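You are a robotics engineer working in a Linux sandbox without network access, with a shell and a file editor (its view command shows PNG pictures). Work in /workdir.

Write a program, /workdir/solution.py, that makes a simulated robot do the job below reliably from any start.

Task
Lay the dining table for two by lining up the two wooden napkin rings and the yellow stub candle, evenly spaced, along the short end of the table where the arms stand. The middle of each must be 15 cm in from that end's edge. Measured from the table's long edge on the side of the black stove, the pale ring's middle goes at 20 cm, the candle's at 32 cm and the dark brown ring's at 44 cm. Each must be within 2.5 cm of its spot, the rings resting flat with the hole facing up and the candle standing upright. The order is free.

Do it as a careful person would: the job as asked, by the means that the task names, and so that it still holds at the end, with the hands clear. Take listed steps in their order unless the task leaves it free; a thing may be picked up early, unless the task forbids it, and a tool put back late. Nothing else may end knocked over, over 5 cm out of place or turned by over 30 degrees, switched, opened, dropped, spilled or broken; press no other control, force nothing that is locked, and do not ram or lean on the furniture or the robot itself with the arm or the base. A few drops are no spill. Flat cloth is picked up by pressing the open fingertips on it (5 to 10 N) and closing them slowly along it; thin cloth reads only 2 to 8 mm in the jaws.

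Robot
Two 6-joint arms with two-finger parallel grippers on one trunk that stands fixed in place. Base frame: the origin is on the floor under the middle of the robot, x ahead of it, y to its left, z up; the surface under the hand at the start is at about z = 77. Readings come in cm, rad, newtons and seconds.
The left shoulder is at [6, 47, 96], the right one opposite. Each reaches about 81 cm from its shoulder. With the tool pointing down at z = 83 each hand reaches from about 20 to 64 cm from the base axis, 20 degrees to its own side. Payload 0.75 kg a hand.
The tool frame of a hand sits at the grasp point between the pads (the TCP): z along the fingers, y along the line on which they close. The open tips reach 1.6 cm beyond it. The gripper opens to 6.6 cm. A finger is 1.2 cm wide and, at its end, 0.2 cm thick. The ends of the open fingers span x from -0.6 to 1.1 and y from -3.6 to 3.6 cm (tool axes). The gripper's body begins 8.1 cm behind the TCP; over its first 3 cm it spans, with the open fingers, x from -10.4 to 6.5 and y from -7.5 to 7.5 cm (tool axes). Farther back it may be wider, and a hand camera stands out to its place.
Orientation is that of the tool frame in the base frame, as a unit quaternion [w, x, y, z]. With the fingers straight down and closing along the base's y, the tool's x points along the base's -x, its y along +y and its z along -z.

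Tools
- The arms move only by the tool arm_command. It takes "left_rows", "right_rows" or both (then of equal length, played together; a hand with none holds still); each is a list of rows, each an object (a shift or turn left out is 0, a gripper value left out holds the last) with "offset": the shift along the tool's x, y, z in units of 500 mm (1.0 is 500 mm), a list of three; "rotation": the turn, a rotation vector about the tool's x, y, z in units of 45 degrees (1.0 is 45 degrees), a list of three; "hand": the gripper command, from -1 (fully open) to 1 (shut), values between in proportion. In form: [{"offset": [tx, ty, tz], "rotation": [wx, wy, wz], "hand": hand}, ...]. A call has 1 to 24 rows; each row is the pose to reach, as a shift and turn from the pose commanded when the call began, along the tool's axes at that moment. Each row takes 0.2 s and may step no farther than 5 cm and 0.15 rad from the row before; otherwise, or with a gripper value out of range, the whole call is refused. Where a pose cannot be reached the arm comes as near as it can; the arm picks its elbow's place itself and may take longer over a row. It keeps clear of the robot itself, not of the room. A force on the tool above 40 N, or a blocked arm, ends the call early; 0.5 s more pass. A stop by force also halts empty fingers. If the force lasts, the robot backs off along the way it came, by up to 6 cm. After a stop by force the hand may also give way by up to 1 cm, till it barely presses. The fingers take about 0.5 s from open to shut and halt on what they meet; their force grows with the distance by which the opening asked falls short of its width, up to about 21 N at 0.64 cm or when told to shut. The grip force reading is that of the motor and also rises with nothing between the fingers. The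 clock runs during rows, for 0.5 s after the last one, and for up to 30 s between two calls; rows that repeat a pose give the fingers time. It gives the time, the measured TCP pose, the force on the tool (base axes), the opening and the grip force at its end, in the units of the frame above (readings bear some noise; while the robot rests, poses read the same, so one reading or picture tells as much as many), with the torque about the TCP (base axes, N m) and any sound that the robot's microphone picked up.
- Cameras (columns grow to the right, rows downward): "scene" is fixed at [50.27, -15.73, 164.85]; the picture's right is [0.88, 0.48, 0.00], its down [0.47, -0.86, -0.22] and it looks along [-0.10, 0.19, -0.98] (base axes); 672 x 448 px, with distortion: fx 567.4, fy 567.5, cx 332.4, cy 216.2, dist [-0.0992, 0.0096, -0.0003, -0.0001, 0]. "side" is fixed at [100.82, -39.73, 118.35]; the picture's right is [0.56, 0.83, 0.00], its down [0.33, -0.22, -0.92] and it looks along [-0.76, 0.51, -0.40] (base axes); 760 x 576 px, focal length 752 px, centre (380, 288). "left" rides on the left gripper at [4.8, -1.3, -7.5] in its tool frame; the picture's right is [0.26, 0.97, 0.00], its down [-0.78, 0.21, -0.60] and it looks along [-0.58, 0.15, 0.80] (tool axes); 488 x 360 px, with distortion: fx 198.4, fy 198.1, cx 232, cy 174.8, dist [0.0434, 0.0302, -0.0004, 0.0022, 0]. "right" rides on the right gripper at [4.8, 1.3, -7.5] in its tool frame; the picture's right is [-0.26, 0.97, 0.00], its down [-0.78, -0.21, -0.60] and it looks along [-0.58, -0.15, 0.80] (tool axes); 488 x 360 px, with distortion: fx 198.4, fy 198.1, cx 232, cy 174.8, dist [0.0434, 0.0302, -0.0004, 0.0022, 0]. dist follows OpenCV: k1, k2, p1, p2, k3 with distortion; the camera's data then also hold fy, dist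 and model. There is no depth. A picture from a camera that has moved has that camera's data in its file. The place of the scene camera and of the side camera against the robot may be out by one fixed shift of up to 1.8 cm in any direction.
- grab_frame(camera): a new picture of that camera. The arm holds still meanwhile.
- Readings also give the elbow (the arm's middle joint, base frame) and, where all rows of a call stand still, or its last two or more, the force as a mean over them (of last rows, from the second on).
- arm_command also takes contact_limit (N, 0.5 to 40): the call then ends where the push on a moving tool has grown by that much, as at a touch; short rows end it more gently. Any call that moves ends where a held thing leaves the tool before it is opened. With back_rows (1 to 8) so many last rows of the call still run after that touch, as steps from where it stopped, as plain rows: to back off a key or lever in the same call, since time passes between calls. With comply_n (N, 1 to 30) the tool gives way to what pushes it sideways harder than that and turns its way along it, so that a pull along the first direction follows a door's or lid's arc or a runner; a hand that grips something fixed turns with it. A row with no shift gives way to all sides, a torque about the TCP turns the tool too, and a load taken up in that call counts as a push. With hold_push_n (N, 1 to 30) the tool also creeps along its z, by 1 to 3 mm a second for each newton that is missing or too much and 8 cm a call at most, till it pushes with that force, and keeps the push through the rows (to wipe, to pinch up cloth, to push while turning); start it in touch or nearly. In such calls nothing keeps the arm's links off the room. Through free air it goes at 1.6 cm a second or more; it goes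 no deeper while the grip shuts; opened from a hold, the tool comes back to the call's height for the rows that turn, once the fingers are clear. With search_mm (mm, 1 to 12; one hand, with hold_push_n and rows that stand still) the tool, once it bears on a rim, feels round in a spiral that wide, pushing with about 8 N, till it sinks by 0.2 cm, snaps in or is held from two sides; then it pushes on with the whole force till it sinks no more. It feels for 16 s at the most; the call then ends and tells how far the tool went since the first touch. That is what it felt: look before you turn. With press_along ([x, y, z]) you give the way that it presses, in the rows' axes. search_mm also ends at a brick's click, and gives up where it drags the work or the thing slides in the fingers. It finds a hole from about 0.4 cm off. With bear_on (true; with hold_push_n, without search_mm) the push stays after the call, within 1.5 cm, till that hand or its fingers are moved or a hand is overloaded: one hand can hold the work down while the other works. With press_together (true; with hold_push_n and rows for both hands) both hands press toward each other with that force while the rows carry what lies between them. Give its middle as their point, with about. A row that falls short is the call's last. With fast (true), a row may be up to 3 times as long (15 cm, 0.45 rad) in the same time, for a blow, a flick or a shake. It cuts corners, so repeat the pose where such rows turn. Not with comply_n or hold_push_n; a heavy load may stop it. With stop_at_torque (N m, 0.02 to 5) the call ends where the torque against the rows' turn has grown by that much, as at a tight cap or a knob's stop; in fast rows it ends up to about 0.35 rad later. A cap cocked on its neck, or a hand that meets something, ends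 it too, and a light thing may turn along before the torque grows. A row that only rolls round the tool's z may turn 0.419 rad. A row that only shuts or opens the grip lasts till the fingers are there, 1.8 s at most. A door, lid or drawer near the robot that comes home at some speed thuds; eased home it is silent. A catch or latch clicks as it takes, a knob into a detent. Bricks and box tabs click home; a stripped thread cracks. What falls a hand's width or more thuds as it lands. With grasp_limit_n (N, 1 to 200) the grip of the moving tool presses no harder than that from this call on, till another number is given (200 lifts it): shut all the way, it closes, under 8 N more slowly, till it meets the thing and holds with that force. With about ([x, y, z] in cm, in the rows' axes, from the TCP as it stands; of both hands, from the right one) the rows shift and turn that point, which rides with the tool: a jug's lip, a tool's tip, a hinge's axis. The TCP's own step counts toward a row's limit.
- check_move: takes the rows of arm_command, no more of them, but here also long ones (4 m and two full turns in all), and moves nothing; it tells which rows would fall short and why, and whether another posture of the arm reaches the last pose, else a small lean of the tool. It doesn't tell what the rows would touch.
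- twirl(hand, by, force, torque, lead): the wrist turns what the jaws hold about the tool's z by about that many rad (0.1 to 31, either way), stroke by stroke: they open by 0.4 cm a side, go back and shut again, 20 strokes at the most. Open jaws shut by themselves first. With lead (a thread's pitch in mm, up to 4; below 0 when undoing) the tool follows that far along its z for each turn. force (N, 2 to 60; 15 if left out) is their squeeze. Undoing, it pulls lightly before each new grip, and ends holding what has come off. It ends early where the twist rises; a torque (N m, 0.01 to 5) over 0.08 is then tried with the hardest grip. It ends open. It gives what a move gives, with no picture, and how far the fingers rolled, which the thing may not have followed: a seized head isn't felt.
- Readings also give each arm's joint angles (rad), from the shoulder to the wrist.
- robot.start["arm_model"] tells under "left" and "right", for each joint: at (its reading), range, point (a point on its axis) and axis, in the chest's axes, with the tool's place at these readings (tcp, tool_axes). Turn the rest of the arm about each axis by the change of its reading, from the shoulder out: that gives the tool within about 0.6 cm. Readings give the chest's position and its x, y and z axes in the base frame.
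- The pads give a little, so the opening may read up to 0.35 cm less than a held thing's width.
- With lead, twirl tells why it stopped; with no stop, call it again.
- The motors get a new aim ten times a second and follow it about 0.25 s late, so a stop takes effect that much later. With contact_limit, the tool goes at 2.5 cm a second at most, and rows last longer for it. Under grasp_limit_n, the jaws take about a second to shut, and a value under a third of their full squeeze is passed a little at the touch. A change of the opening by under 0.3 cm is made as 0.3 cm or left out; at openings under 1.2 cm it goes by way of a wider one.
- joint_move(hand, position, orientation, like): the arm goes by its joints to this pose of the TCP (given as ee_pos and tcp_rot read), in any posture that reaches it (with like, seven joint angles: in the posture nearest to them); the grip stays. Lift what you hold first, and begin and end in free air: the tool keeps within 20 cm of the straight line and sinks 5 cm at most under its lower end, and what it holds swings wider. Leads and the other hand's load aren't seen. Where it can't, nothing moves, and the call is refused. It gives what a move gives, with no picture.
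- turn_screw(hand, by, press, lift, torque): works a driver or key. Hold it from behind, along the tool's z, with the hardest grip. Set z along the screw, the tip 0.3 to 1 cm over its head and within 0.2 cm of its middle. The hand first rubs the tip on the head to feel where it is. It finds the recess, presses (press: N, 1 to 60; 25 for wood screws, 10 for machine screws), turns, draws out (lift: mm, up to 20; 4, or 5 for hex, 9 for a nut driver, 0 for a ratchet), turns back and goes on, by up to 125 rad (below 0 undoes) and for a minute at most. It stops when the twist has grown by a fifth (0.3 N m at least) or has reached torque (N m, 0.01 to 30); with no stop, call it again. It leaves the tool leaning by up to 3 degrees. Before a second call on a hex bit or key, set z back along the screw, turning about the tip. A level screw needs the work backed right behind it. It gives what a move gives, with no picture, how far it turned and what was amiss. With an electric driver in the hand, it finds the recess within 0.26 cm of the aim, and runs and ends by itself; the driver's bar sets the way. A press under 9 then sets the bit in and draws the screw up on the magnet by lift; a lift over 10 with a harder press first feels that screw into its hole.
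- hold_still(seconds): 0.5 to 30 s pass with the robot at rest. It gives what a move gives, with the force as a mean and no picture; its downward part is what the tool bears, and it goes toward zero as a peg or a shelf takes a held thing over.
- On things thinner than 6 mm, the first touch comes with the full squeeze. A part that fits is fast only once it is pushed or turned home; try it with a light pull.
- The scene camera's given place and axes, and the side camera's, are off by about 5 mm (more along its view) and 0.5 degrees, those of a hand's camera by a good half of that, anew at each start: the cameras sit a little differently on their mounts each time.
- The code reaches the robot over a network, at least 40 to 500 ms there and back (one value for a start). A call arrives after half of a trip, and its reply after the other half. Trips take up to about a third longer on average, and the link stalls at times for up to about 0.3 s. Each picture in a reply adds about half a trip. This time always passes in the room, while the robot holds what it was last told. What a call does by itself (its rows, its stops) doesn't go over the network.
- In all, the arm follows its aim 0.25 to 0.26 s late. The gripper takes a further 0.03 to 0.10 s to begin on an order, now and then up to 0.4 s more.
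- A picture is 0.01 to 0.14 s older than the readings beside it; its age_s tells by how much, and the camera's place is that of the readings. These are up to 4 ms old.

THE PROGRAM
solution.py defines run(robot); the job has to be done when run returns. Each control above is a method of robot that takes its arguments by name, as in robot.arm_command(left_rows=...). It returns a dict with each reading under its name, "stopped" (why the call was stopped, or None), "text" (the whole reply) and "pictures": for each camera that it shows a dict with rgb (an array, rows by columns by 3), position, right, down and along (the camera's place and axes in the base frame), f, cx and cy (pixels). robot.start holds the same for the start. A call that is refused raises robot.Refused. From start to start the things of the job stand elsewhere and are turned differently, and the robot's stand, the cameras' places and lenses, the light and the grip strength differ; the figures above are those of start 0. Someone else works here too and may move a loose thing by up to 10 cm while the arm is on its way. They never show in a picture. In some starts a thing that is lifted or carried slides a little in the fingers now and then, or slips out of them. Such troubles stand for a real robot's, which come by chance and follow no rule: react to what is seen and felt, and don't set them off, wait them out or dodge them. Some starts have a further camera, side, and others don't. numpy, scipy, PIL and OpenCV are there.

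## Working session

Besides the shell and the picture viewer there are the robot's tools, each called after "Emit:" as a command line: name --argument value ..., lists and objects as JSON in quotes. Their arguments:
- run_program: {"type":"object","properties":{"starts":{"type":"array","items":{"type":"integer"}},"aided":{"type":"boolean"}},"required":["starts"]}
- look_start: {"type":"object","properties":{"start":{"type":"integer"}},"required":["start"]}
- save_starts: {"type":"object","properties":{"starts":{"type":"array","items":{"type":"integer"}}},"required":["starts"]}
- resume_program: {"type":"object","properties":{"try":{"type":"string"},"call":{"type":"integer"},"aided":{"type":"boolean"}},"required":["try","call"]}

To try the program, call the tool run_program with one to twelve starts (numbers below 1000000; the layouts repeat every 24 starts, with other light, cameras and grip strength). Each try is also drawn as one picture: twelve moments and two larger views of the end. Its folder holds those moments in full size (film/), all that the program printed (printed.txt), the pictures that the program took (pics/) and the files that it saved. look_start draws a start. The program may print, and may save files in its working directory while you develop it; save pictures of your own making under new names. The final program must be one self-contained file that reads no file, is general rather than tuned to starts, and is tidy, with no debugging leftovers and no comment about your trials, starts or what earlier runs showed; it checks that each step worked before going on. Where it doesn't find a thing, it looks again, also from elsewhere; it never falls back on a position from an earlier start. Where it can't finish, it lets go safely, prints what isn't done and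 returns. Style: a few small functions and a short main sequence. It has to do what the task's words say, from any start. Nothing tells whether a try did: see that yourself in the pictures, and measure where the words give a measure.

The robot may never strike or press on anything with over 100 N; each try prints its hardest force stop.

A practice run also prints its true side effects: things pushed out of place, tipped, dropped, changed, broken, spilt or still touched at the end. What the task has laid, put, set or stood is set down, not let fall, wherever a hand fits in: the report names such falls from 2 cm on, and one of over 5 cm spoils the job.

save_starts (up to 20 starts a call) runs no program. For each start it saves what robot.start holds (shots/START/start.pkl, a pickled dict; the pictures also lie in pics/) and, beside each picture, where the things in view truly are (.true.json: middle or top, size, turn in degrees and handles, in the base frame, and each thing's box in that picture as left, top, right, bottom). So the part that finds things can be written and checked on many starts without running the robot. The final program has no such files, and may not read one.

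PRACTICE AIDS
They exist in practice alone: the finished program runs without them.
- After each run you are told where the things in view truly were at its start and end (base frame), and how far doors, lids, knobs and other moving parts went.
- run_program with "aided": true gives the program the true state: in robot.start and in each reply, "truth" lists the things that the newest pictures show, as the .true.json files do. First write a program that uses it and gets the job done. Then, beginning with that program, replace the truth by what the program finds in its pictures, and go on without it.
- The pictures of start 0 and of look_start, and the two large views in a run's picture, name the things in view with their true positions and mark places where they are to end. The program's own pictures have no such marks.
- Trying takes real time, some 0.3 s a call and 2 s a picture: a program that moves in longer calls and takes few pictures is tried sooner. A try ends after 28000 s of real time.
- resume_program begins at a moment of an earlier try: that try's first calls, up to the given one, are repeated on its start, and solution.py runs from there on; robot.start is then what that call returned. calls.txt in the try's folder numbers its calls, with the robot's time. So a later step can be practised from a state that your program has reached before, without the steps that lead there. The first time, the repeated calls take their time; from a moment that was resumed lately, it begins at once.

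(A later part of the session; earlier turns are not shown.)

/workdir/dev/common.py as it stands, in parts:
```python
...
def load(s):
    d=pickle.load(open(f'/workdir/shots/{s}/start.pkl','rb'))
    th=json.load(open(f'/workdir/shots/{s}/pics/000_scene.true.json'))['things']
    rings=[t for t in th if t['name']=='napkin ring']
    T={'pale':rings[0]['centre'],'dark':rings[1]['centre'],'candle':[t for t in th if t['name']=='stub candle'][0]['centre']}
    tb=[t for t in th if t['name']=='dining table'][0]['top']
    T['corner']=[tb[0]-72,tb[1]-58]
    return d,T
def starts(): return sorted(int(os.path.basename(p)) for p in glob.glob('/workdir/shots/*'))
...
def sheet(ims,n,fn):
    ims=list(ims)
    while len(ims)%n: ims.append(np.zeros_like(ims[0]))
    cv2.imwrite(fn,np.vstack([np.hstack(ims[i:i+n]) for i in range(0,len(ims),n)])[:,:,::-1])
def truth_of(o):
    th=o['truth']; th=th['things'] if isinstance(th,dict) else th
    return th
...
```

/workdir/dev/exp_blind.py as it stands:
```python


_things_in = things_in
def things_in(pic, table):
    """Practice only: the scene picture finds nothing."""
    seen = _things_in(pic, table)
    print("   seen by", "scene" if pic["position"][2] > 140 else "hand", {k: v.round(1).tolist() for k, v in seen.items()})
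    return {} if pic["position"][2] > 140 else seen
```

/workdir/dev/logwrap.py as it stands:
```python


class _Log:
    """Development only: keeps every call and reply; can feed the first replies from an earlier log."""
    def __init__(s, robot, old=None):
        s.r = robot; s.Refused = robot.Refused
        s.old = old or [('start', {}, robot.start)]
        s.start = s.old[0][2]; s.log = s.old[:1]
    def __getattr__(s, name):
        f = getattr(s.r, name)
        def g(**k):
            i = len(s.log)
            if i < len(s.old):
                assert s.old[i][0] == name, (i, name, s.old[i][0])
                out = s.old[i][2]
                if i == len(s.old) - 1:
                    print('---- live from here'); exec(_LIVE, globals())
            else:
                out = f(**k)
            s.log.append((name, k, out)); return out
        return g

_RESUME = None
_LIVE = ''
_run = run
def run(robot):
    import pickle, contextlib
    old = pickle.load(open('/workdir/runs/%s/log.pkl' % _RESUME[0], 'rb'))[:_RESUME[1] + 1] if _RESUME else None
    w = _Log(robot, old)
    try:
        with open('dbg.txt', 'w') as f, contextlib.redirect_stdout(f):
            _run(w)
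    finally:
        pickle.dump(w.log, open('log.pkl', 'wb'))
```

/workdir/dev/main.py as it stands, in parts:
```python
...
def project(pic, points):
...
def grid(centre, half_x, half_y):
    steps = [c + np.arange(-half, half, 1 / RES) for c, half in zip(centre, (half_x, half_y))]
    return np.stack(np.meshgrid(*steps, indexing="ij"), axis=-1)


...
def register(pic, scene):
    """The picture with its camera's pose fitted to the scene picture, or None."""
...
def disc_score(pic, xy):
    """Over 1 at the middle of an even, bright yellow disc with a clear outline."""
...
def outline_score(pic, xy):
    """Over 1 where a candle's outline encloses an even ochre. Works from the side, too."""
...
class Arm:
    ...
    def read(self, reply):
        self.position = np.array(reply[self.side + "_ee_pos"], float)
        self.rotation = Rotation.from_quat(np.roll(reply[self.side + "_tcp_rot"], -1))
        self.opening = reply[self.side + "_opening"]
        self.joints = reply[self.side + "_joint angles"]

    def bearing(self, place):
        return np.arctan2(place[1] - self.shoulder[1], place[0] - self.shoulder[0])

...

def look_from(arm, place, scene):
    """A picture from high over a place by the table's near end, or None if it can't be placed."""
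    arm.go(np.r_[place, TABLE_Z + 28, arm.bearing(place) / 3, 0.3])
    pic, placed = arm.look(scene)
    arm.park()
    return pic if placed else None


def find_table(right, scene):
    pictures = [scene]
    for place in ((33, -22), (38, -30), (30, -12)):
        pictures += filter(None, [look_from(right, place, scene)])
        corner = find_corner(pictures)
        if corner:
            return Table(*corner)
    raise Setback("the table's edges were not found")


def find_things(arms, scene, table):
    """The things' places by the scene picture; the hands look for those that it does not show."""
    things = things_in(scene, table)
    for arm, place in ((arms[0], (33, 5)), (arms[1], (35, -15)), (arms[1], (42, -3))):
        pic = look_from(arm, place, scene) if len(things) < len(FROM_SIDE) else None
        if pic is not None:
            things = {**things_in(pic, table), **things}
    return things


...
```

```bash
cd /workdir/dev; python3 ev.py 16 16; grep "seen by\|^plan\|^things" ../runs/016_start26/dbg.txt | cut -c1-130 | head -24; cat > t30.py <<'E'
"""candle scores in the high hand looks"""
import pickle,sys,glob,numpy as np,cv2
from common import sheet,truth_of
import main as A
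ims=[]
for r in sorted(glob.glob('../runs/016*')):
    log=pickle.load(open(r+'/log.pkl','rb')); n_=0
    for i,(n,k,o) in enumerate(log):
        if n=='grab_frame' and k['camera']=='scene': sc=o['pictures']['scene']; c=[t['centre'] for t in truth_of(o) if t['name']=='stub candle'][0]
        elif n=='grab_frame' and o['pictures'][k['camera']]['position'][2]>108 and n_<4:
            p=A.register(o['pictures'][k['camera']],sc); n_+=1
            if p is None: print(r[-7:],i,'unregistered'); continue
            xy=A.grid(c,4,4); u,v=A.project(p,np.array(c))
            print(r[-7:],i,k['camera'],p['position'].round(),c,'px',round(float(u)),round(float(v)),f"disc {A.disc_score(p,A.WORK_AREA)[np.linalg.norm(A.WORK_AREA-c[:2],axis=-1)<2.5].max():.2f} outline {A.outline_score(p,xy).max():.2f}")
            if '26' in r[-3:]: im=p['rgb'].copy(); cv2.circle(im,(int(u),int(v)),22,(255,0,255),1); ims.append(im)
sheet(ims,2,'m1.png')
E
python3 t30.py
```

```text
016_start26 | Rd c1 t30 nc NOREF !!dark ring is no longer where it was seen | Rp c16 t45 nc h1.4 nc d0.6 | Rp c0 t10 h2.3 d0.3 | Rd c3 t45 h1.6 nc d0.1 !!Not done: candle is not found upright. => [0.51, 0.95]
016_start46 | Rp c0 t10 h1.8 d0.2 | Rd c1 t30 h1.7 nc d0.2 | Rc c2 t35 h1.7 d0.1 => [0.88, 0.23, 0.06]
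016_start54 | Rp c3 t40 NOREF !!pale ring is no longer where it was seen | Rp c0 t25 h1.4 nc d0.5 | Ld c0 t15 h1.7 nc d0.4 | Lc c1 t25 h1.7 nc d0.7 => [0.28, 0.48, 0.55]
016_start70 | Rp c0 t10 NOREF !!pale ring is no longer where it was seen | Rp c0 t10 h1.7 nc d0.6 | Rd c1 t35 h1.7 nc d0.5 | Rc c2 t40 h1.7 d1.6 | Rc c0 t15 h1.7 nc d0.3 => [0.44, 0.87, 0.51]
   seen by scene {'pale ring': [56.2, 0.1], 'dark ring': [59.0, -8.7], 'candle': [63.6, 16.9]}
   seen by hand {'dark ring': [59.1, -8.8], 'pale ring': [56.1, 0.1]}
   seen by hand {'dark ring': [59.1, -8.8]}
   seen by hand {'pale ring': [56.1, 0.1], 'dark ring': [59.1, -8.8]}
things {'pale ring': [56.1, 0.1], 'dark ring': [59.1, -8.8]} {'pale ring': 24.08, 'dark ring': 20.93}
plan 0.8 right dark ring [36. 30.] [54. 30.] [52. -9.]
   seen by scene {'pale ring': [56.2, 0.1], 'dark ring': [61.2, -4.1], 'candle': [63.6, 16.9]}
   seen by hand {'dark ring': [61.3, -4.2], 'pale ring': [56.1, 0.2]}
   seen by hand {'dark ring': [61.3, -4.1]}
   seen by hand {'pale ring': [56.1, 0.1], 'dark ring': [61.2, -4.1]}
things {'pale ring': [56.1, 0.2], 'dark ring': [61.3, -4.2]} {'pale ring': 24.13, 'dark ring': 20.4}
plan 16.5 right pale ring [13. 45.] [97. 45.] [ 54. -20.]
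   seen by scene {'pale ring': [43.6, -21.1], 'dark ring': [61.2, -4.2], 'candle': [63.6, 16.9]}
   seen by hand {'dark ring': [61.3, -4.2], 'pale ring': [43.5, -21.1]}
   seen by hand {'pale ring': [43.5, -21.1], 'dark ring': [61.3, -4.2]}
   seen by hand {'dark ring': [61.3, -4.2]}
things {'dark ring': [61.3, -4.2], 'pale ring': [43.5, -21.1]} {'dark ring': 20.45, 'pale ring': 1.68}
plan 0.1 right pale ring [35. 10.] [37. 10.] [ 43. -20.]
   seen by scene {'pale ring': [43.0, -19.6], 'dark ring': [61.2, -4.2], 'candle': [63.6, 16.9]}
   seen by hand {'dark ring': [61.3, -4.2], 'pale ring': [43.1, -19.6]}
   seen by hand {'pale ring': [42.9, -19.7], 'dark ring': [61.3, -4.1]}
   seen by hand {'dark ring': [61.2, -4.2]}
things {'dark ring': [61.3, -4.2], 'pale ring': [43.1, -19.6]} {'dark ring': 20.45, 'pale ring': 0.57}
plan 2.7 right dark ring [48. 45.] [14. 45.] [49.  6.]
start26 5 right [ 26. -23. 111.] [63.7, 16.9, 79.7] px 381 158 disc 0.00 outline 0.00
start26 9 left [ 26.   6. 110.] [63.7, 16.9, 79.7] px 298 163 disc 0.14 outline 1.04
start26 12 right [ 28. -16. 111.] [63.7, 16.9, 79.7] px 349 155 disc 0.00 outline 0.71
start26 15 right [ 35.  -4. 111.] [63.7, 16.9, 79.7] px 309 134 disc 0.00 outline 0.73
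start46 5 right [ 26. -23. 111.] [57.0, -2.0, 79.7] px 313 142 disc 0.10 outline 0.00
start46 9 left [ 26.   7. 111.] [57.0, -2.0, 79.7] px 219 148 disc 2.97 outline 1.00
start46 12 right [ 28. -16. 111.] [57.0, -2.0, 79.7] px 281 138 disc 1.52 outline 1.01
start46 37 left [ 26.   6. 111.] [57.0, -2.0, 79.7] px 220 147 disc 3.13 outline 1.04
start54 5 right [ 25. -23. 111.] [54.7, 18.6, 79.7] px 418 130 disc 0.00 outline 0.00
start54 9 left [ 26.   6. 111.] [54.7, 18.6, 79.7] px 323 139 disc 2.94 outline 1.26
start54 23 left [ 26.   6. 111.] [54.7, 18.6, 79.7] px 320 137 disc 4.65 outline 1.25
start54 51 left [ 26.   6. 111.] [54.7, 18.6, 79.7] px 320 136 disc 5.09 outline 1.32
start70 5 right [ 25. -23. 111.] [57.0, -2.0, 79.7] px 313 144 disc 0.43 outline 0.00
start70 9 left [ 26.   6. 111.] [57.0, -2.0, 79.7] px 220 146 disc 2.93 outline 1.00
start70 23 left [ 26.   6. 111.] [57.0, -2.0, 79.7] px 220 146 disc 2.94 outline 1.00
start70 50 left [ 26.   6. 111.] [57.0, -2.0, 79.7] px 220 146 disc 2.99 outline 1.00
```

View /workdir/dev/m1.png

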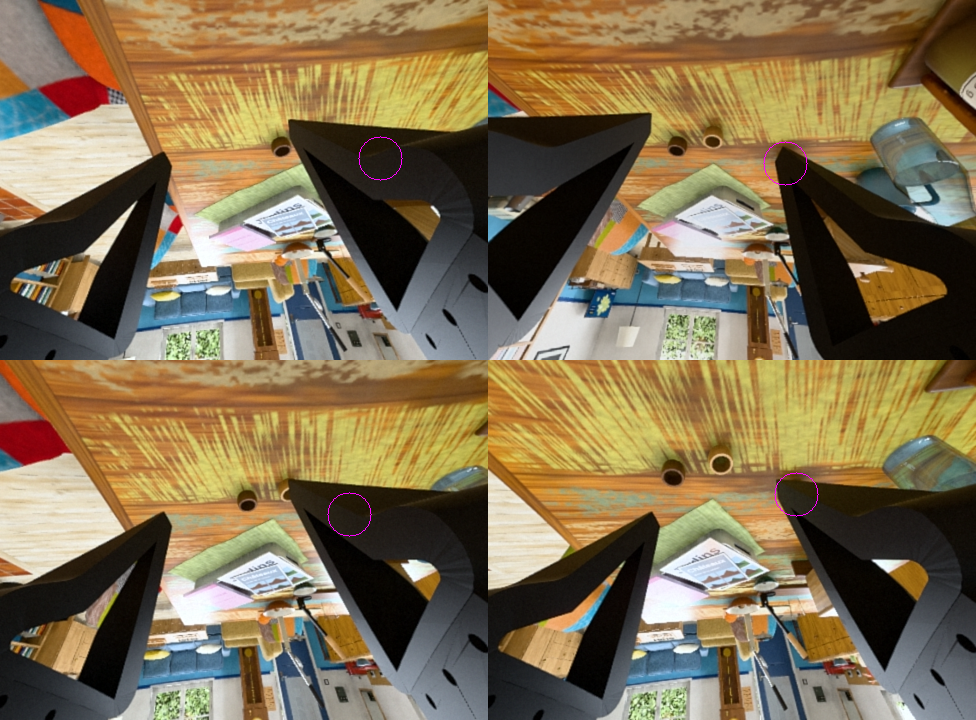

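```bash
cd /workdir/dev; python3 - <<'E'
s=open('main.py').read()
def rep(a,b):
    global s
    assert s.count(a)==1,a
    s=s.replace(a,b)
rep('def look_from(arm, place, scene):','def look_from(arm, place, tilt, scene):')
rep('arm.bearing(place) / 3, 0.3])','arm.bearing(place) / 3, tilt])')
rep('[look_from(right, place, scene)]','[look_from(right, place, 0.3, scene)]')
rep('''    for arm, place in ((arms[0], (33, 5)), (arms[1], (35, -15)), (arms[1], (42, -3))):
        pic = look_from(arm, place, scene) if''','''    for arm, place, tilt in ((arms[0], (35, 5), 0.5), (arms[1], (35, -15), 0.3), (arms[1], (46, 2), 0.5)):
        pic = look_from(arm, place, tilt, scene) if''')
open('main.py','w').write(s)
E
cat main.py exp_blind.py logwrap.py > ../solution.py
```

```text
(no output)
```

Emit:
run_program --starts '[26,15,52]' --aided true

```text
start 26: the program ran to its end; ended at 187 s after 119 calls; force stops 0; side effects: none; picture: runs/017_start26/film.png
truly, at the start (base frame, cm): napkin ring middle [56.4, 0.1, 78.4], turned 107.0 degrees; dining table top [100.0, 18.0, 77.0], turned 90.0 degrees; stub candle middle [63.7, 16.9, 79.7], turned 61.0 degrees; napkin ring middle [59.3, -8.7, 78.4], turned -15.0 degrees; gas cylinder middle [41.0, 32.9, 90.7], turned 1.0 degrees; gas button middle [41.0, 35.9, 107.7], slid to -0.0 (shut 0.0, open 0.4); soda maker middle [40.9, 38.4, 92.0], turned -178.0 degrees; soda maker seal middle [40.8, 43.2, 102.1], slid to 0.0 (shut 0.0, open 2.2); soda flask middle [57.0, 36.0, 87.0], turned 90.0 degrees
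truly, at the end (base frame, cm): napkin ring middle [43.5, -19.7, 78.4], turned 41.0 degrees; stub candle middle [43.6, -8.4, 79.7], turned 22.0 degrees; napkin ring middle [42.9, 3.9, 78.4], turned 5.0 degrees; gas button middle [41.0, 35.9, 107.7], slid to -0.0 (shut 0.0, open 0.4); soda maker middle [40.9, 38.4, 92.0], turned -178.0 degrees; gas cylinder middle [41.0, 32.9, 90.7], turned 1.0 degrees; soda maker seal middle [40.8, 43.2, 102.1], slid to 0.0 (shut 0.0, open 2.2)
truly, parts that move: gas button slides from 0 (shut) to 4 (open) mm: -0 at the start, -0 to -0 on the way, -0 at the end; soda maker seal slides from 0 (shut) to 22 (open) mm: 0 at the start, 0 to 0 on the way, 0 at the end; churn lid turns from 0 (shut) to 100 (open) degrees: -0 at the start, -0 to -0 on the way, -0 at the end

start 15: the program ran to its end; ended at 246 s after 141 calls; force stops 0; side effects: none; picture: runs/017_start15/film.png
truly, at the start (base frame, cm): napkin ring middle [49.5, 1.1, 78.4], turned 9.0 degrees; dining table top [105.0, 18.0, 77.0], turned 90.0 degrees; stub candle middle [67.2, 6.3, 79.7], turned 126.0 degrees; napkin ring middle [60.2, -13.1, 78.4], turned 74.0 degrees; gas button middle [46.0, 36.0, 107.7], slid to -0.0 (shut 0.0, open 0.4); gas cylinder middle [46.0, 33.0, 90.7], turned 0.0 degrees; soda maker middle [46.0, 38.5, 92.0], turned -180.0 degrees; soda maker seal middle [46.0, 43.3, 102.1], slid to 0.0 (shut 0.0, open 2.2); soda flask middle [62.0, 36.0, 87.0], turned 90.0 degrees
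truly, at the end (base frame, cm): napkin ring middle [48.0, -20.2, 78.4], turned -35.0 degrees; dining table top [105.0, 18.0, 77.0], turned 90.0 degrees; stub candle middle [48.3, -8.3, 79.7], turned 115.0 degrees; napkin ring middle [48.1, 3.7, 78.4], turned 84.0 degrees; gas button middle [46.0, 36.0, 107.7], slid to -0.0 (shut 0.0, open 0.4); soda maker middle [46.0, 38.5, 92.0], turned -180.0 degrees; gas cylinder middle [46.0, 33.0, 90.7], turned 0.0 degrees
truly, parts that move: gas button slides from 0 (shut) to 4 (open) mm: -0 at the start, -0 to -0 on the way, -0 at the end; soda maker seal slides from 0 (shut) to 22 (open) mm: 0 at the start, 0 to 0 on the way, 0 at the end

start 52: the program ran to its end; ended at 145 s after 84 calls; force stops 1, the hardest at 40 N; side effects: napkin ring is still touched; picture: runs/017_start52/film.png
truly, at the start (base frame, cm): napkin ring middle [49.5, 2.7, 78.4], turned 94.0 degrees; dining table top [100.0, 23.0, 77.0], turned 90.0 degrees; stub candle middle [45.4, 9.1, 79.7], turned -11.0 degrees; napkin ring middle [56.3, -5.1, 78.4], turned -15.0 degrees; gas cylinder middle [41.0, 38.0, 90.7], turned 0.0 degrees; gas button middle [41.0, 41.0, 107.7], slid to -0.0 (shut 0.0, open 0.4); soda maker middle [41.0, 43.5, 92.0], turned -180.0 degrees; soda flask middle [57.0, 41.0, 87.0], turned 90.0 degrees
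truly, at the end (base frame, cm): napkin ring middle [43.3, -14.4, 78.4], turned 9.0 degrees; stub candle middle [43.3, -3.0, 79.7], turned -19.0 degrees; napkin ring middle [55.8, -4.5, 78.8], turned 8.0 degrees; woven place mat middle [91.5, -3.4, 77.1], its own corners [[117.1, -10.8, 77.2], [90.4, 21.9, 77.2], [66.8, 4.0, 77.2], [93.5, -28.7, 77.2]], 100% lying open; guide booklet middle [90.9, 5.7, 83.0], turned 136.0 degrees; guide booklet middle [93.1, 5.6, 83.4], turned 120.0 degrees; serving tray middle [96.5, -0.8, 80.1], turned 134.0 degrees
truly, parts that move: gas button slides from 0 (shut) to 4 (open) mm: -0 at the start, -0 to -0 on the way, -0 at the end; soda maker seal slides from 0 (shut) to 22 (open) mm: 0 at the start, 0 to 0 on the way, 0 at the end
```

```bash
cd /workdir/dev; python3 ev.py 17 17; grep "calibrated\|^plan" ../runs/017_start26/dbg.txt | tail -9| cut -c1-100;  grep -v "seen by" ../runs/017_start52/dbg.txt | tail -24 | cut -c1-330
```

```text
017_start15 | Rp c1 t30 h1.8 d0.3 | Rd c1 t30 NOREF !!dark ring is no longer where it was seen | Rd c1 t30 h1.8 nc d0.4 | Lc c14 t50 nc h2.1 nc d0.5 | Rc c0 t10 h1.8 nc d0.1 => [0.34, 0.29, 0.69]
017_start26 | Rd c1 t30 nc h1.9 nc d0.3 | Rp c3 t40 h1.6 nc d0.6 | Rp c0 t10 h2.1 nc d0.3 | Lc c17 t55 nc h1.4 nc d0.1 => [0.66, 0.17, 0.79]
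017_start52 | Rp c4 t35 h1.7 nc d-0.0 | Lc c0 t20 h1.6 d0.3 | Ld c11 t45 !!left arm was stopped: stopped in row 2 (left hand): force on tool pass d1.5 !!a move was refused: row 1 steps farther than a row can; nothing moved d1.4 !!a move was refused: row 1 steps farther than a row can; nothing moved d1.3 !!a move was refused: row 1 steps farther than a row can; nothing moved !!Not done: things are not all lined up, as left arm can't withdraw. => [19.67, 0.69, 0.42]
   right calibrated False [-1.14  0.29  0.58] [ 0.5 -0.8 -0.1]
   left calibrated True [ 0.86  1.85 -0.17] [ 4.1  1.4 -1.1]
plan 16.9 left candle [22. 55.] [-16.  55.] [56.  2.]
   left calibrated True [ 0.68  1.7  -0.34] [ 4.4  1.  -0.7]
   left calibrated True [0.64 1.73 0.05] [4.1 1.3 1.1]
   left calibrated True [0.59 1.66 0.37] [4.3 0.3 1.1]
   left calibrated False [0.59 1.66 0.37] [4.3 0.3 1.1]
   left calibrated False [0.59 1.66 0.37] [4.3 0.3 1.1]
   left calibrated True [ 0.65  1.8  -0.23] [ 4.1  1.3 -1.3]
   [126.2] left aim [50.8 -1.3 86. ] err [0.34 0.09 0.7 ] rot [-0.3 -0.2  0.1] F [3.0, -4.3, 4.6] op 6.6 j [-0.48  0.42  0.6 ] None
   left calibrated True [-0.65  0.11  0.15] [-1.3  0.4  1.1]
   refound [56.07 -5.14] [-0.04 -0.09]
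   [128.3] left aim [53.8 -3.3 82.4] err [-0.18 -0.01  0.14] rot [ 0.2 -0.1 -0.1] F [-17.6, 19.7, 3.4] op 6.6 j [-0.39  0.44  0.49] None
   left calibrated True [-0.58  0.07  0.17] [-0.7  0.6  2. ]
   refound [56.07 -5.14] [-0.02 -0.11]
   [130.8] left aim [56.6 -5.3 78.9] err [-0.09 -0.09  0.03] rot [ 0.3 -0.   0.2] F [-22.7, 26.8, 5.4] op 6.6 j [-0.28  0.54  0.35] None
   [133.2] left aim [56.6 -5.3 78.9] err [ 0.03 -0.16  0.12] rot [-0.  -0.1  0.1] F [-0.7, 0.1, 2.0] op 4.32 j [-0.26  0.53  0.34] None
   [134.8] left aim [56.6 -5.3 82.8] err [-0.27  0.26 -2.57] rot [ 1.3  1.3 -0.1] F [17.5, -20.5, -8.6] op 4.44 j [-0.24  0.59  0.31] None
   [135.9] left aim [54.  10.4 82. ] err [  2.24 -15.34  -1.7 ] rot [  1.3   2.4 -33.2] F [-20.0, 23.0, 1.7] op 4.28 j [-0.24  0.59  0.31] stopped in row 2 (left hand): the force on the tool passed its limit at 40 N (the readings are from after the stop); the commanded pose is now the measured one
the left arm was stopped: stopped in row 2 (left hand): the force on the tool passed its limit at 40 N (the readings are from after the stop); the commanded pose is now the measured one
   [137.3] left aim [56.2 -4.9 79.3] err [0.06 0.15 1.35] rot [  0.6   1.  -34.5] F [-19.8, 28.5, 5.5] op 4.28 j [-0.54  0.75  0.78] None
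   [138.6] left aim [56.2 -4.9 78.4] err [0.18 0.13 1.97] rot [  0.3   0.5 -34.2] F [4.6, -5.4, 4.1] op 4.28 j [-0.56  0.73  0.8 ] None
   down 1.5
a move was refused: row 1 steps farther than a row can; nothing moved
   [140.3] left aim [56.1 -5.  79.3] err [0.22 0.29 0.9 ] rot [  0.6   0.9 -34.4] F [-3.2, 5.1, -0.6] op 4.28 j [-0.55  0.74  0.79] None
   [141.6] left aim [56.1 -5.  78.4] err [0.23 0.17 1.88] rot [  0.4   0.5 -34.2] F [6.5, -7.4, 4.0] op 4.28 j [-0.56  0.73  0.8 ] None
   down 1.4
a move was refused: row 1 steps farther than a row can; nothing moved
   [143.1] left aim [56.2 -5.  79.3] err [0.14 0.16 0.91] rot [  0.6   0.5 -34.4] F [-1.7, 4.6, 1.0] op 4.28 j [-0.56  0.73  0.79] None
   [144.3] left aim [56.2 -5.  78.4] err [0.13 0.16 1.83] rot [  0.4   0.5 -34.3] F [6.3, -8.2, 3.1] op 4.28 j [-0.56  0.73  0.8 ] None
   down 1.3
a move was refused: row 1 steps farther than a row can; nothing moved
Not done: the things are not all lined up, as the left arm can't withdraw.
```

View /workdir/runs/017_start52/film.png

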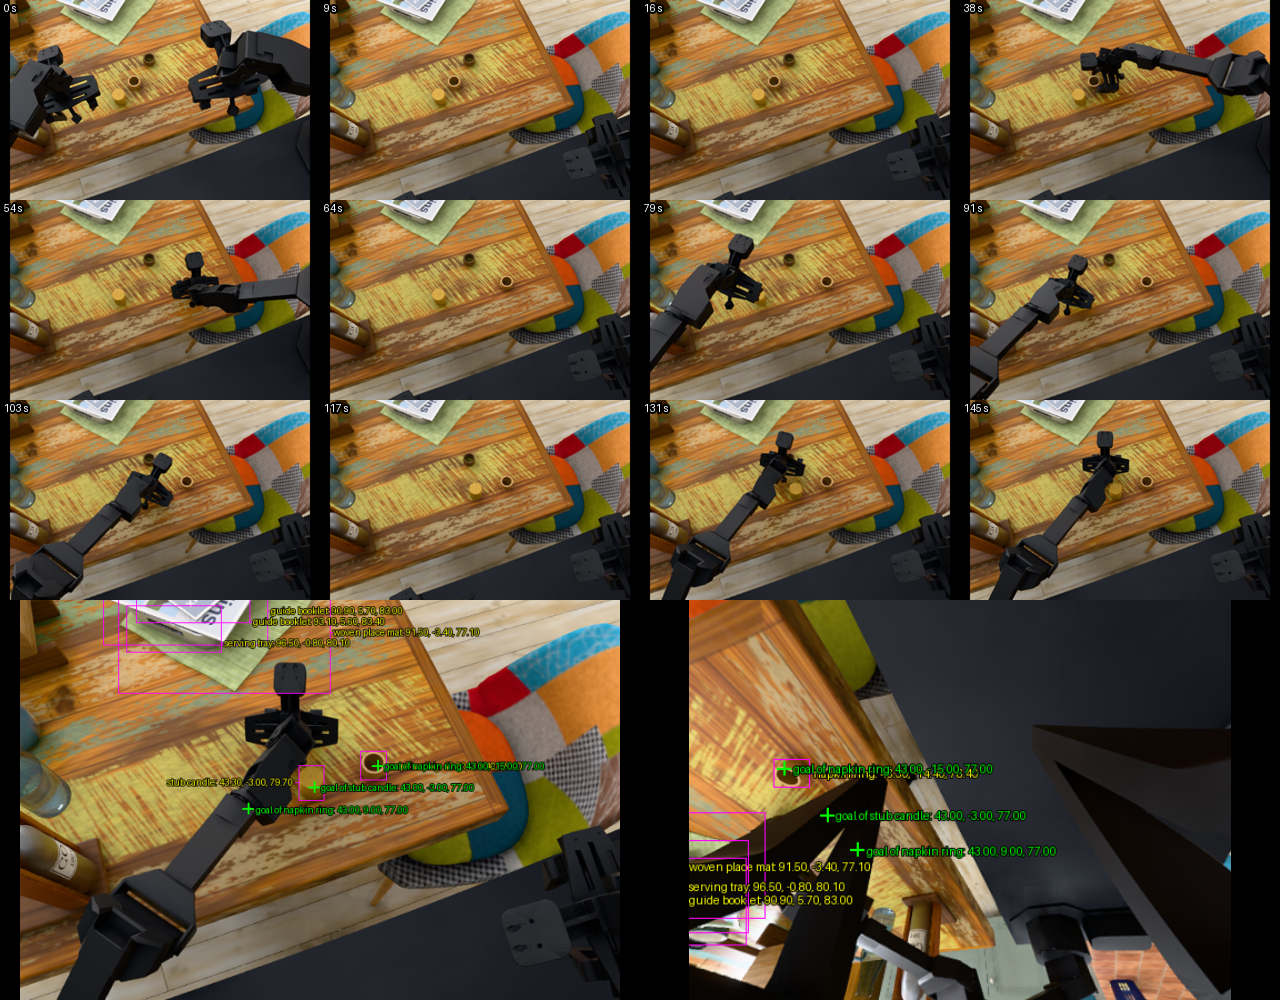

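```bash
cd /workdir/dev; python3 - <<'E'
import pickle,re,glob,collections
log=pickle.load(open('../runs/017_start52/log.pkl','rb'))
for i,(n,k,o) in enumerate(log):
    if n=='arm_command' and 134<o['time_s']<139:
        r=k['left_rows']; print(i,len(r),[round(x,2) for x in r[-1]['rotation']],repr(o['text'][:420])); print()
print([k for k in o.keys()])
C=collections.Counter()
for f in glob.glob('../runs/01[2-7]*/log.pkl'):
    for n,k,o in pickle.load(open(f,'rb')):
        if n=='arm_command': C[re.sub(r'[-\d.]+','#',o['text'].split('time_s')[0])[:260]]+=1
for k,v in C.most_common(12): print(v,repr(k))
E
grep "^plan" ../runs/017_start52/dbg.txt
```

```text
74 4 [0.0, 0.0, -0.0] 'time_s: 134.8\nleft_ee_pos: [56.37, -5.07, 80.19]\nleft_tcp_rot: [0.351, 0.308, 0.877, -0.112]\nleft_ft_force: [17.5, -20.5, -8.6]\nleft_ft_torque: [-0.26, -0.24, -0.11]\nleft_opening: 4.44\nleft_grip_force: 0.4\nleft_joint angles: [0.84, 1.169, 0.0, 0.654, -0.241, 0.588, 0.314]\nleft_elbow: [26.0, 24.72, 102.28]\nright_ee_pos: [9.56, -20.31, 105.24]\nright_tcp_rot: [0.0, -0.684, 0.729, -0.007]\nright_ft_force: [0.3, 0.6, -1.2]'

75 24 [-0.52, 0.0, -0.52] 'time_s: 135.9\nleft_ee_pos: [56.22, -4.95, 80.28]\nleft_tcp_rot: [0.348, 0.307, 0.879, -0.111]\nleft_ft_force: [-20.0, 23.0, 1.7]\nleft_ft_torque: [-0.23, -0.27, -0.06]\nleft_opening: 4.28\nleft_grip_force: 32.7\nleft_joint angles: [0.838, 1.159, 0.0, 0.668, -0.236, 0.59, 0.312]\nleft_elbow: [26.0, 24.8, 102.58]\nright_ee_pos: [9.56, -20.31, 105.24]\nright_tcp_rot: [0.0, -0.684, 0.729, -0.007]\nright_ft_force: [-0.3, -0.4, 0.6]'

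76 8 [-0.77, -0.04, -0.8] 'time_s: 137.3\nleft_ee_pos: [56.28, -4.8, 80.61]\nleft_tcp_rot: [0.374, 0.185, 0.906, -0.066]\nleft_ft_force: [-19.8, 28.5, 5.5]\nleft_ft_torque: [-0.31, -0.1, -0.15]\nleft_opening: 4.28\nleft_grip_force: 33.0\nleft_joint angles: [0.897, 1.225, 0.0, 0.538, -0.539, 0.747, 0.775]\nleft_elbow: [24.92, 23.41, 100.49]\nleft hand out of reach, approached as far as the arm can: row 3 (row 3: joint 2 at its end (1 is at the shoulder)'

77 2 [0.0, 0.0, 0.0] 'time_s: 138.6\nleft_ee_pos: [56.4, -4.82, 80.33]\nleft_tcp_rot: [0.378, 0.182, 0.905, -0.068]\nleft_ft_force: [4.6, -5.4, 4.1]\nleft_ft_torque: [0.26, 0.23, 0.2]\nleft_opening: 4.28\nleft_grip_force: 32.7\nleft_joint angles: [0.897, 1.23, 0.0, 0.543, -0.557, 0.733, 0.796]\nleft_elbow: [24.92, 23.29, 100.4]\nright_ee_pos: [9.56, -20.31, 105.24]\nright_tcp_rot: [0.0, -0.684, 0.729, -0.007]\nright_ft_force: [0.8, 0.5, 0.2]\nright_f'

['stopped', 'text', 'time_s', 'left_ee_pos', 'left_tcp_rot', 'left_ft_force', 'left_ft_torque', 'left_opening', 'left_grip_force', 'left_joint angles', 'left_elbow', 'right_ee_pos', 'right_tcp_rot', 'right_ft_force', 'right_ft_torque', 'right_opening', 'right_grip_force', 'right_joint angles', 'right_elbow', "left joints allow a turn about the tool's z of", 'chest position', 'chest axes', 'stops so far', 'truth', 'pictures']
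2600 ''
plan 3.6 right pale ring [79. 35.] [-9. 35.] [46. -1.]
plan 0.3 left candle [-44.  20.] [-54.  20.] [44.  3.]
plan 10.6 left dark ring [-36.  45.] [14. 45.] [53. 12.]
```

```bash
cd /workdir/dev; python3 - <<'E'
import pickle,re,glob,collections
log=pickle.load(open('../runs/017_start52/log.pkl','rb'))
print(log[76][2]['text'][260:700]); print(log[76][2]['stopped']); print('....'); 
C=collections.Counter()
for f in sorted(glob.glob('../runs/01[2-7]*/log.pkl')):
    for i,(n,k,o) in enumerate(pickle.load(open(f,'rb'))):
        if n=='arm_command':
            for l in o['text'].splitlines():
                key=l.split(':')[0]
                if key not in o and key!='time_s': 
                    C[re.sub(r'[-\d.]+','#',l)[:200]]+=1
                    if 'reach' in l: print(f[8:22],i,len(list(k.values())[0]),l[:230])
for k,v in C.most_common(12): print(v,repr(k))
E
grep -n "def body" -A 18 main.py | head -3; python3 - <<'E'
import pickle
d=pickle.load(open('/workdir/shots/52/start.pkl','rb')); print(d['arm_model']['left']['range'])
E
```

```text
747, 0.775]
left_elbow: [24.92, 23.41, 100.49]
left hand out of reach, approached as far as the arm can: row 3 (row 3: joint 2 at its end (1 is at the shoulder); short by 0.2 cm and 0.052 rad)
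right_ee_pos: [9.56, -20.31, 105.24]
right_tcp_rot: [0.0, -0.684, 0.729, -0.007]
right_ft_force: [-0.4, 0.1, 0.2]
right_ft_torque: [-0.14, 0.04, 0.02]
right_opening: 6.6
right_grip_force: 0.0
right_joint angles: [1.445, -0.29, 0.0, 1.901, -0.01, 1
None
....
501:    def body(self, poses):
502-        """Balls that cover gripper and forearm, their radii, the reach to spare, the wrist's bend."""
503-        upper, fore, hand = self.links
[[-3.05433, 3.05433], [-1.81514, 1.22173], [0.0, 0.0], [0.03491, 3.10669], [-3.05433, 3.05433], [-1.8326, 2.19911], [-3.05433, 3.05433]]
```

```bash
cd /workdir/dev; python3 - <<'E'
import pickle,glob,types,numpy as np
import main as A
R=[]
for f in sorted(glob.glob('../runs/01[124-7]*/log.pkl')):
    log=pickle.load(open(f,'rb')); rb=types.SimpleNamespace(start=log[0][2]); best=None
    for i,(n,k,o) in enumerate(log):
        if n=='arm_command':
            s='left' if 'left_rows' in k else 'right'; j=o[s+'_joint angles']; F=np.linalg.norm(o[s+'_ft_force'])
            if 'out of reach' in o['text']: print('SHORT',f[8:22],i)
            if best is None or F>best[0]: best=(F,j[1],j[3],o[s+'_elbow'][2],s,f[8:22],o['stops so far'] if 'stops so far' in o else '')
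    js=[(o[s+'_joint angles'][1],-o[s+'_joint angles'][3]) for n,k,o in log if n=='arm_command' for s in('left','right')]
    R.append((best,np.max(js,axis=0),any(o['stopped'] for n,k,o in log if n=='arm_command')))
for b,m,st in sorted(R,key=lambda r:-r[1][0])[:20]: print(b[5],b[4],f"maxF {b[0]:.0f} at j2 {b[1]:.2f} j4 {b[2]:.2f} | max j2 {m[0]:.2f} min j4 {-m[1]:.2f}",'STOP' if st else '')
a=A.Arm(rb,'left'); print(a.links,a.shoulder)
E
```

```text
SHORT 017_start15/lo 98
SHORT 017_start15/lo 99
SHORT 017_start15/lo 100
SHORT 017_start52/lo 76
017_start15/lo left maxF 35 at j2 1.13 j4 0.70 | max j2 1.23 min j4 0.56 
017_start52/lo left maxF 36 at j2 1.20 j4 0.65 | max j2 1.23 min j4 0.54 STOP
014_start1023/ left maxF 33 at j2 1.20 j4 0.65 | max j2 1.21 min j4 0.62 STOP
014_start1016/ right maxF 37 at j2 1.17 j4 0.70 | max j2 1.20 min j4 0.69 STOP
015_start1036/ left maxF 36 at j2 1.19 j4 0.66 | max j2 1.19 min j4 0.66 
014_start1025/ left maxF 33 at j2 1.10 j4 0.82 | max j2 1.18 min j4 0.72 
015_start1034/ left maxF 35 at j2 1.13 j4 0.76 | max j2 1.16 min j4 0.74 
016_start26/lo right maxF 30 at j2 0.69 j4 0.58 | max j2 1.14 min j4 0.55 
015_start1040/ left maxF 30 at j2 1.11 j4 0.87 | max j2 1.11 min j4 0.87 
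017_start26/lo left maxF 29 at j2 1.00 j4 1.02 | max j2 1.07 min j4 0.87 
012_start4/log right maxF 30 at j2 1.04 j4 0.85 | max j2 1.05 min j4 0.84 
014_start1010/ left maxF 29 at j2 0.99 j4 1.10 | max j2 1.05 min j4 0.87 
015_start1033/ right maxF 31 at j2 1.05 j4 0.92 | max j2 1.05 min j4 0.91 
014_start1008/ right maxF 27 at j2 0.98 j4 1.01 | max j2 1.04 min j4 0.87 
014_start1013/ right maxF 31 at j2 1.00 j4 0.91 | max j2 1.04 min j4 0.90 
016_start46/lo right maxF 29 at j2 1.03 j4 0.87 | max j2 1.04 min j4 0.85 
014_start1011/ right maxF 29 at j2 0.95 j4 1.05 | max j2 1.04 min j4 0.88 STOP
011_start8/log right maxF 29 at j2 0.97 j4 1.02 | max j2 1.04 min j4 0.97 
015_start1045/ left maxF 29 at j2 1.02 j4 0.90 | max j2 1.02 min j4 0.90 
012_start13/lo right maxF 32 at j2 1.01 j4 0.92 | max j2 1.02 min j4 0.92 
[30.58158106 30.00260322 19.97208302] [ 5.99 47.   96.  ]
```

```bash
cd /workdir/dev; python3 - <<'E'
import pickle,glob,types,numpy as np
import main as A
from common import *
log=pickle.load(open('../runs/017_start15/log.pkl','rb'))
for i in range(97,103):
    n,k,o=log[i]
    if n=='arm_command': print(i,len(k['left_rows']),[l[50:] for l in o['text'].splitlines() if 'reach' in l],o['left_ee_pos'],o['left_joint angles'][1])
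S=[]
for d in [load(s)[0] for s in starts()]+[pickle.load(open(f,'rb'))[0][2] for f in glob.glob('../runs/01[45]*/log.pkl')]:
    rb=types.SimpleNamespace(start=d); S.append(np.r_[A.Arm(rb,'left').shoulder,A.Arm(rb,'right').shoulder])
S=np.array(S); print(len(S),S.min(0).round(1),S.max(0).round(1)); print(np.unique(S.round(0),axis=0)[:12])
E
grep -B1 -A9 "^plan.*left candle" ../runs/017_start15/dbg.txt | tail -3 | cut -c1-140; grep -A24 "^plan.*left candle" ../runs/017_start15/dbg.txt | grep aim | sed -n 5,14p | cut -c1-130; cat p1.py | head -30
```

```text
98 6 ['rm can: row 6 (row 6: joint 2 at its end (1 is at the shoulder); short by 0.8 cm and 0.0 rad)'] [67.28, 6.48, 80.65] 1.225
99 1 ['rm can: row 1 (row 1: joint 2 at its end (1 is at the shoulder); short by 0.7 cm and 0.0 rad)'] [67.29, 6.54, 80.46] 1.229
100 1 ['rm can: row 1 (row 1: joint 2 at its end (1 is at the shoulder); short by 0.6 cm and 0.0 rad)'] [67.33, 6.56, 80.48] 1.229
102 2 [] [67.38, 6.56, 80.49] 1.232
121 [  6.  47.  96.   6. -47.  96.] [  6.  47.  96.   6. -47.  96.]
[[  6.  47.  96.   6. -47.  96.]]
   refound [67.9   5.94] [ 0.   -0.23]
   [174.6] left aim [63.7  7.3 83.2] err [-0.16 -0.1   0.23] rot [-0.3  0.1 -0.1] F [-18.7, 17.0, 3.9] op 6.61 j [-0.8   0.49  1.  ] None
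   left calibrated True [-0.15 -0.71  0.17] [-2.  -0.5  1.6]
   [176.9] left aim [67.9  6.5 80. ] err [-0.6  -0.01  0.63] rot [-0.2  0.1 -0. ] F [-9.4, 7.6, 4.9] op 6.61 j [-0.57  0.61  0.74]
   [177.8] left aim [68.4  6.5 79.4] err [-1.12  0.04  1.01] rot [-0.3  0.3  0. ] F [-23.5, 19.9, 7.7] op 6.61 j [-0.57  0.61  0.7
   [178.7] left aim [68.9  6.5 79. ] err [-1.61  0.11  1.43] rot [-0.3  0.2  0. ] F [-13.6, 10.2, 5.9] op 6.61 j [-0.57  0.61  0.7
   [180.3] left aim [68.9  6.5 79. ] err [-1.56  0.11  1.44] rot [-0.4  0.1 -0. ] F [-24.0, 21.1, 7.3] op 3.92 j [-0.57  0.61  0.7
   [182.0] left aim [67.9  6.5 83.9] err [-1.76  0.56 -1.66] rot [1.  1.4 0.2] F [25.3, -21.3, -10.2] op 3.92 j [-0.58  0.62  0.75
   [187.5] left aim [54.6 -3.1 82.9] err [-1.69  0.78 -1.26] rot [1.5 1.3 0. ] F [17.3, -23.1, -10.6] op 3.92 j [-0.85  0.58  1.13
   [190.6] left aim [48.  -7.9 81.6] err [-1.63  0.6   0.58] rot [0.7 0.1 0.2] F [-8.6, 18.3, 1.6] op 3.92 j [-0.92  0.63  1.25] N
   [192.1] left aim [48.6 -8.3 80.4] err [-1.78  0.36  1.27] rot [ 0.1 -0.2 -0.1] F [-11.6, 21.8, 5.6] op 3.92 j [-0.91  0.63  1.2
   [193.2] left aim [48.6 -8.3 79.5] err [-1.72  0.41  1.46] rot [ 0.2 -0.3  0.1] F [-8.9, 14.9, 5.9] op 3.92 j [-0.92  0.63  1.26
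   [194.1] left aim [48.6 -8.3 78.8] err [-1.7   0.39  1.71] rot [ 0.1 -0.3  0. ] F [-10.0, 17.3, 7.8] op 3.92 j [-0.94  0.62  1.2
from common import load, starts
from main import *
import types,time,sys
def soda_gap(arm,wps,corner):
    balls,radii,slack,bend=arm.body(np.concatenate([np.linspace(a,b,12) for a,b in zip(wps,wps[1:])]))
    lo=np.r_[corner[0]+8,corner[1]+69.5,77];hi=np.r_[corner[0]+18,corner[1]+88,108]
    d=np.linalg.norm(np.maximum(np.maximum(lo-balls,balls-hi),0),axis=-1)-radii
    return d.min(),slack.min(),bend.min()
class TT(Table):
    def __init__(s,c):
        s.corner=np.array(c,float);s.inward=np.array([1.,0]);s.leftward=np.array([0,1.])
        q=WORK_AREA-s.corner
        feet=((abs(q[...,0]-13)<6)&(q[...,1]>68)&(q[...,1]<80))|(np.linalg.norm(q-[29,76],axis=-1)<4)
        s.to_clutter=cv2.distanceTransform((~feet).astype(np.uint8),cv2.DIST_L2,5)/RES; s.to_unseen=s.to_clutter*0+100
if __name__=='__main__':
  rnd=len(sys.argv)>1; rng=np.random.default_rng(int(sys.argv[1]) if rnd else 0)
  for s in [26]+[s for s in starts() if s<24]:
    d,T=load(s); rb=types.SimpleNamespace(start=d); arms=[Arm(rb,'left'),Arm(rb,'right')]
    tb=TT(T['corner']); things={n:np.array(T[n.split()[0]][:2]) for n in FROM_SIDE}
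    if rnd:
        n=list(things)[rng.integers(3)]
        while True:
            a=rng.uniform(0,6.28);p=things[n]+rng.uniform(5,10)*np.array([np.cos(a),np.sin(a)])
            if all(np.linalg.norm(p-q)>6.5 for k,q in things.items() if k!=n):break
        things[n]=p
    todo=list(things); out=f'{s:2d} '; t=time.time(); worst=0
    for it in range(6):
        todo=[n for n in things if np.linalg.norm(things[n]-tb.spot(n))>1]
        if not todo: break
        cost,arm,name,pick,carry,drop=next_move(arms,todo,things,tb); worst=max(worst,cost)
```

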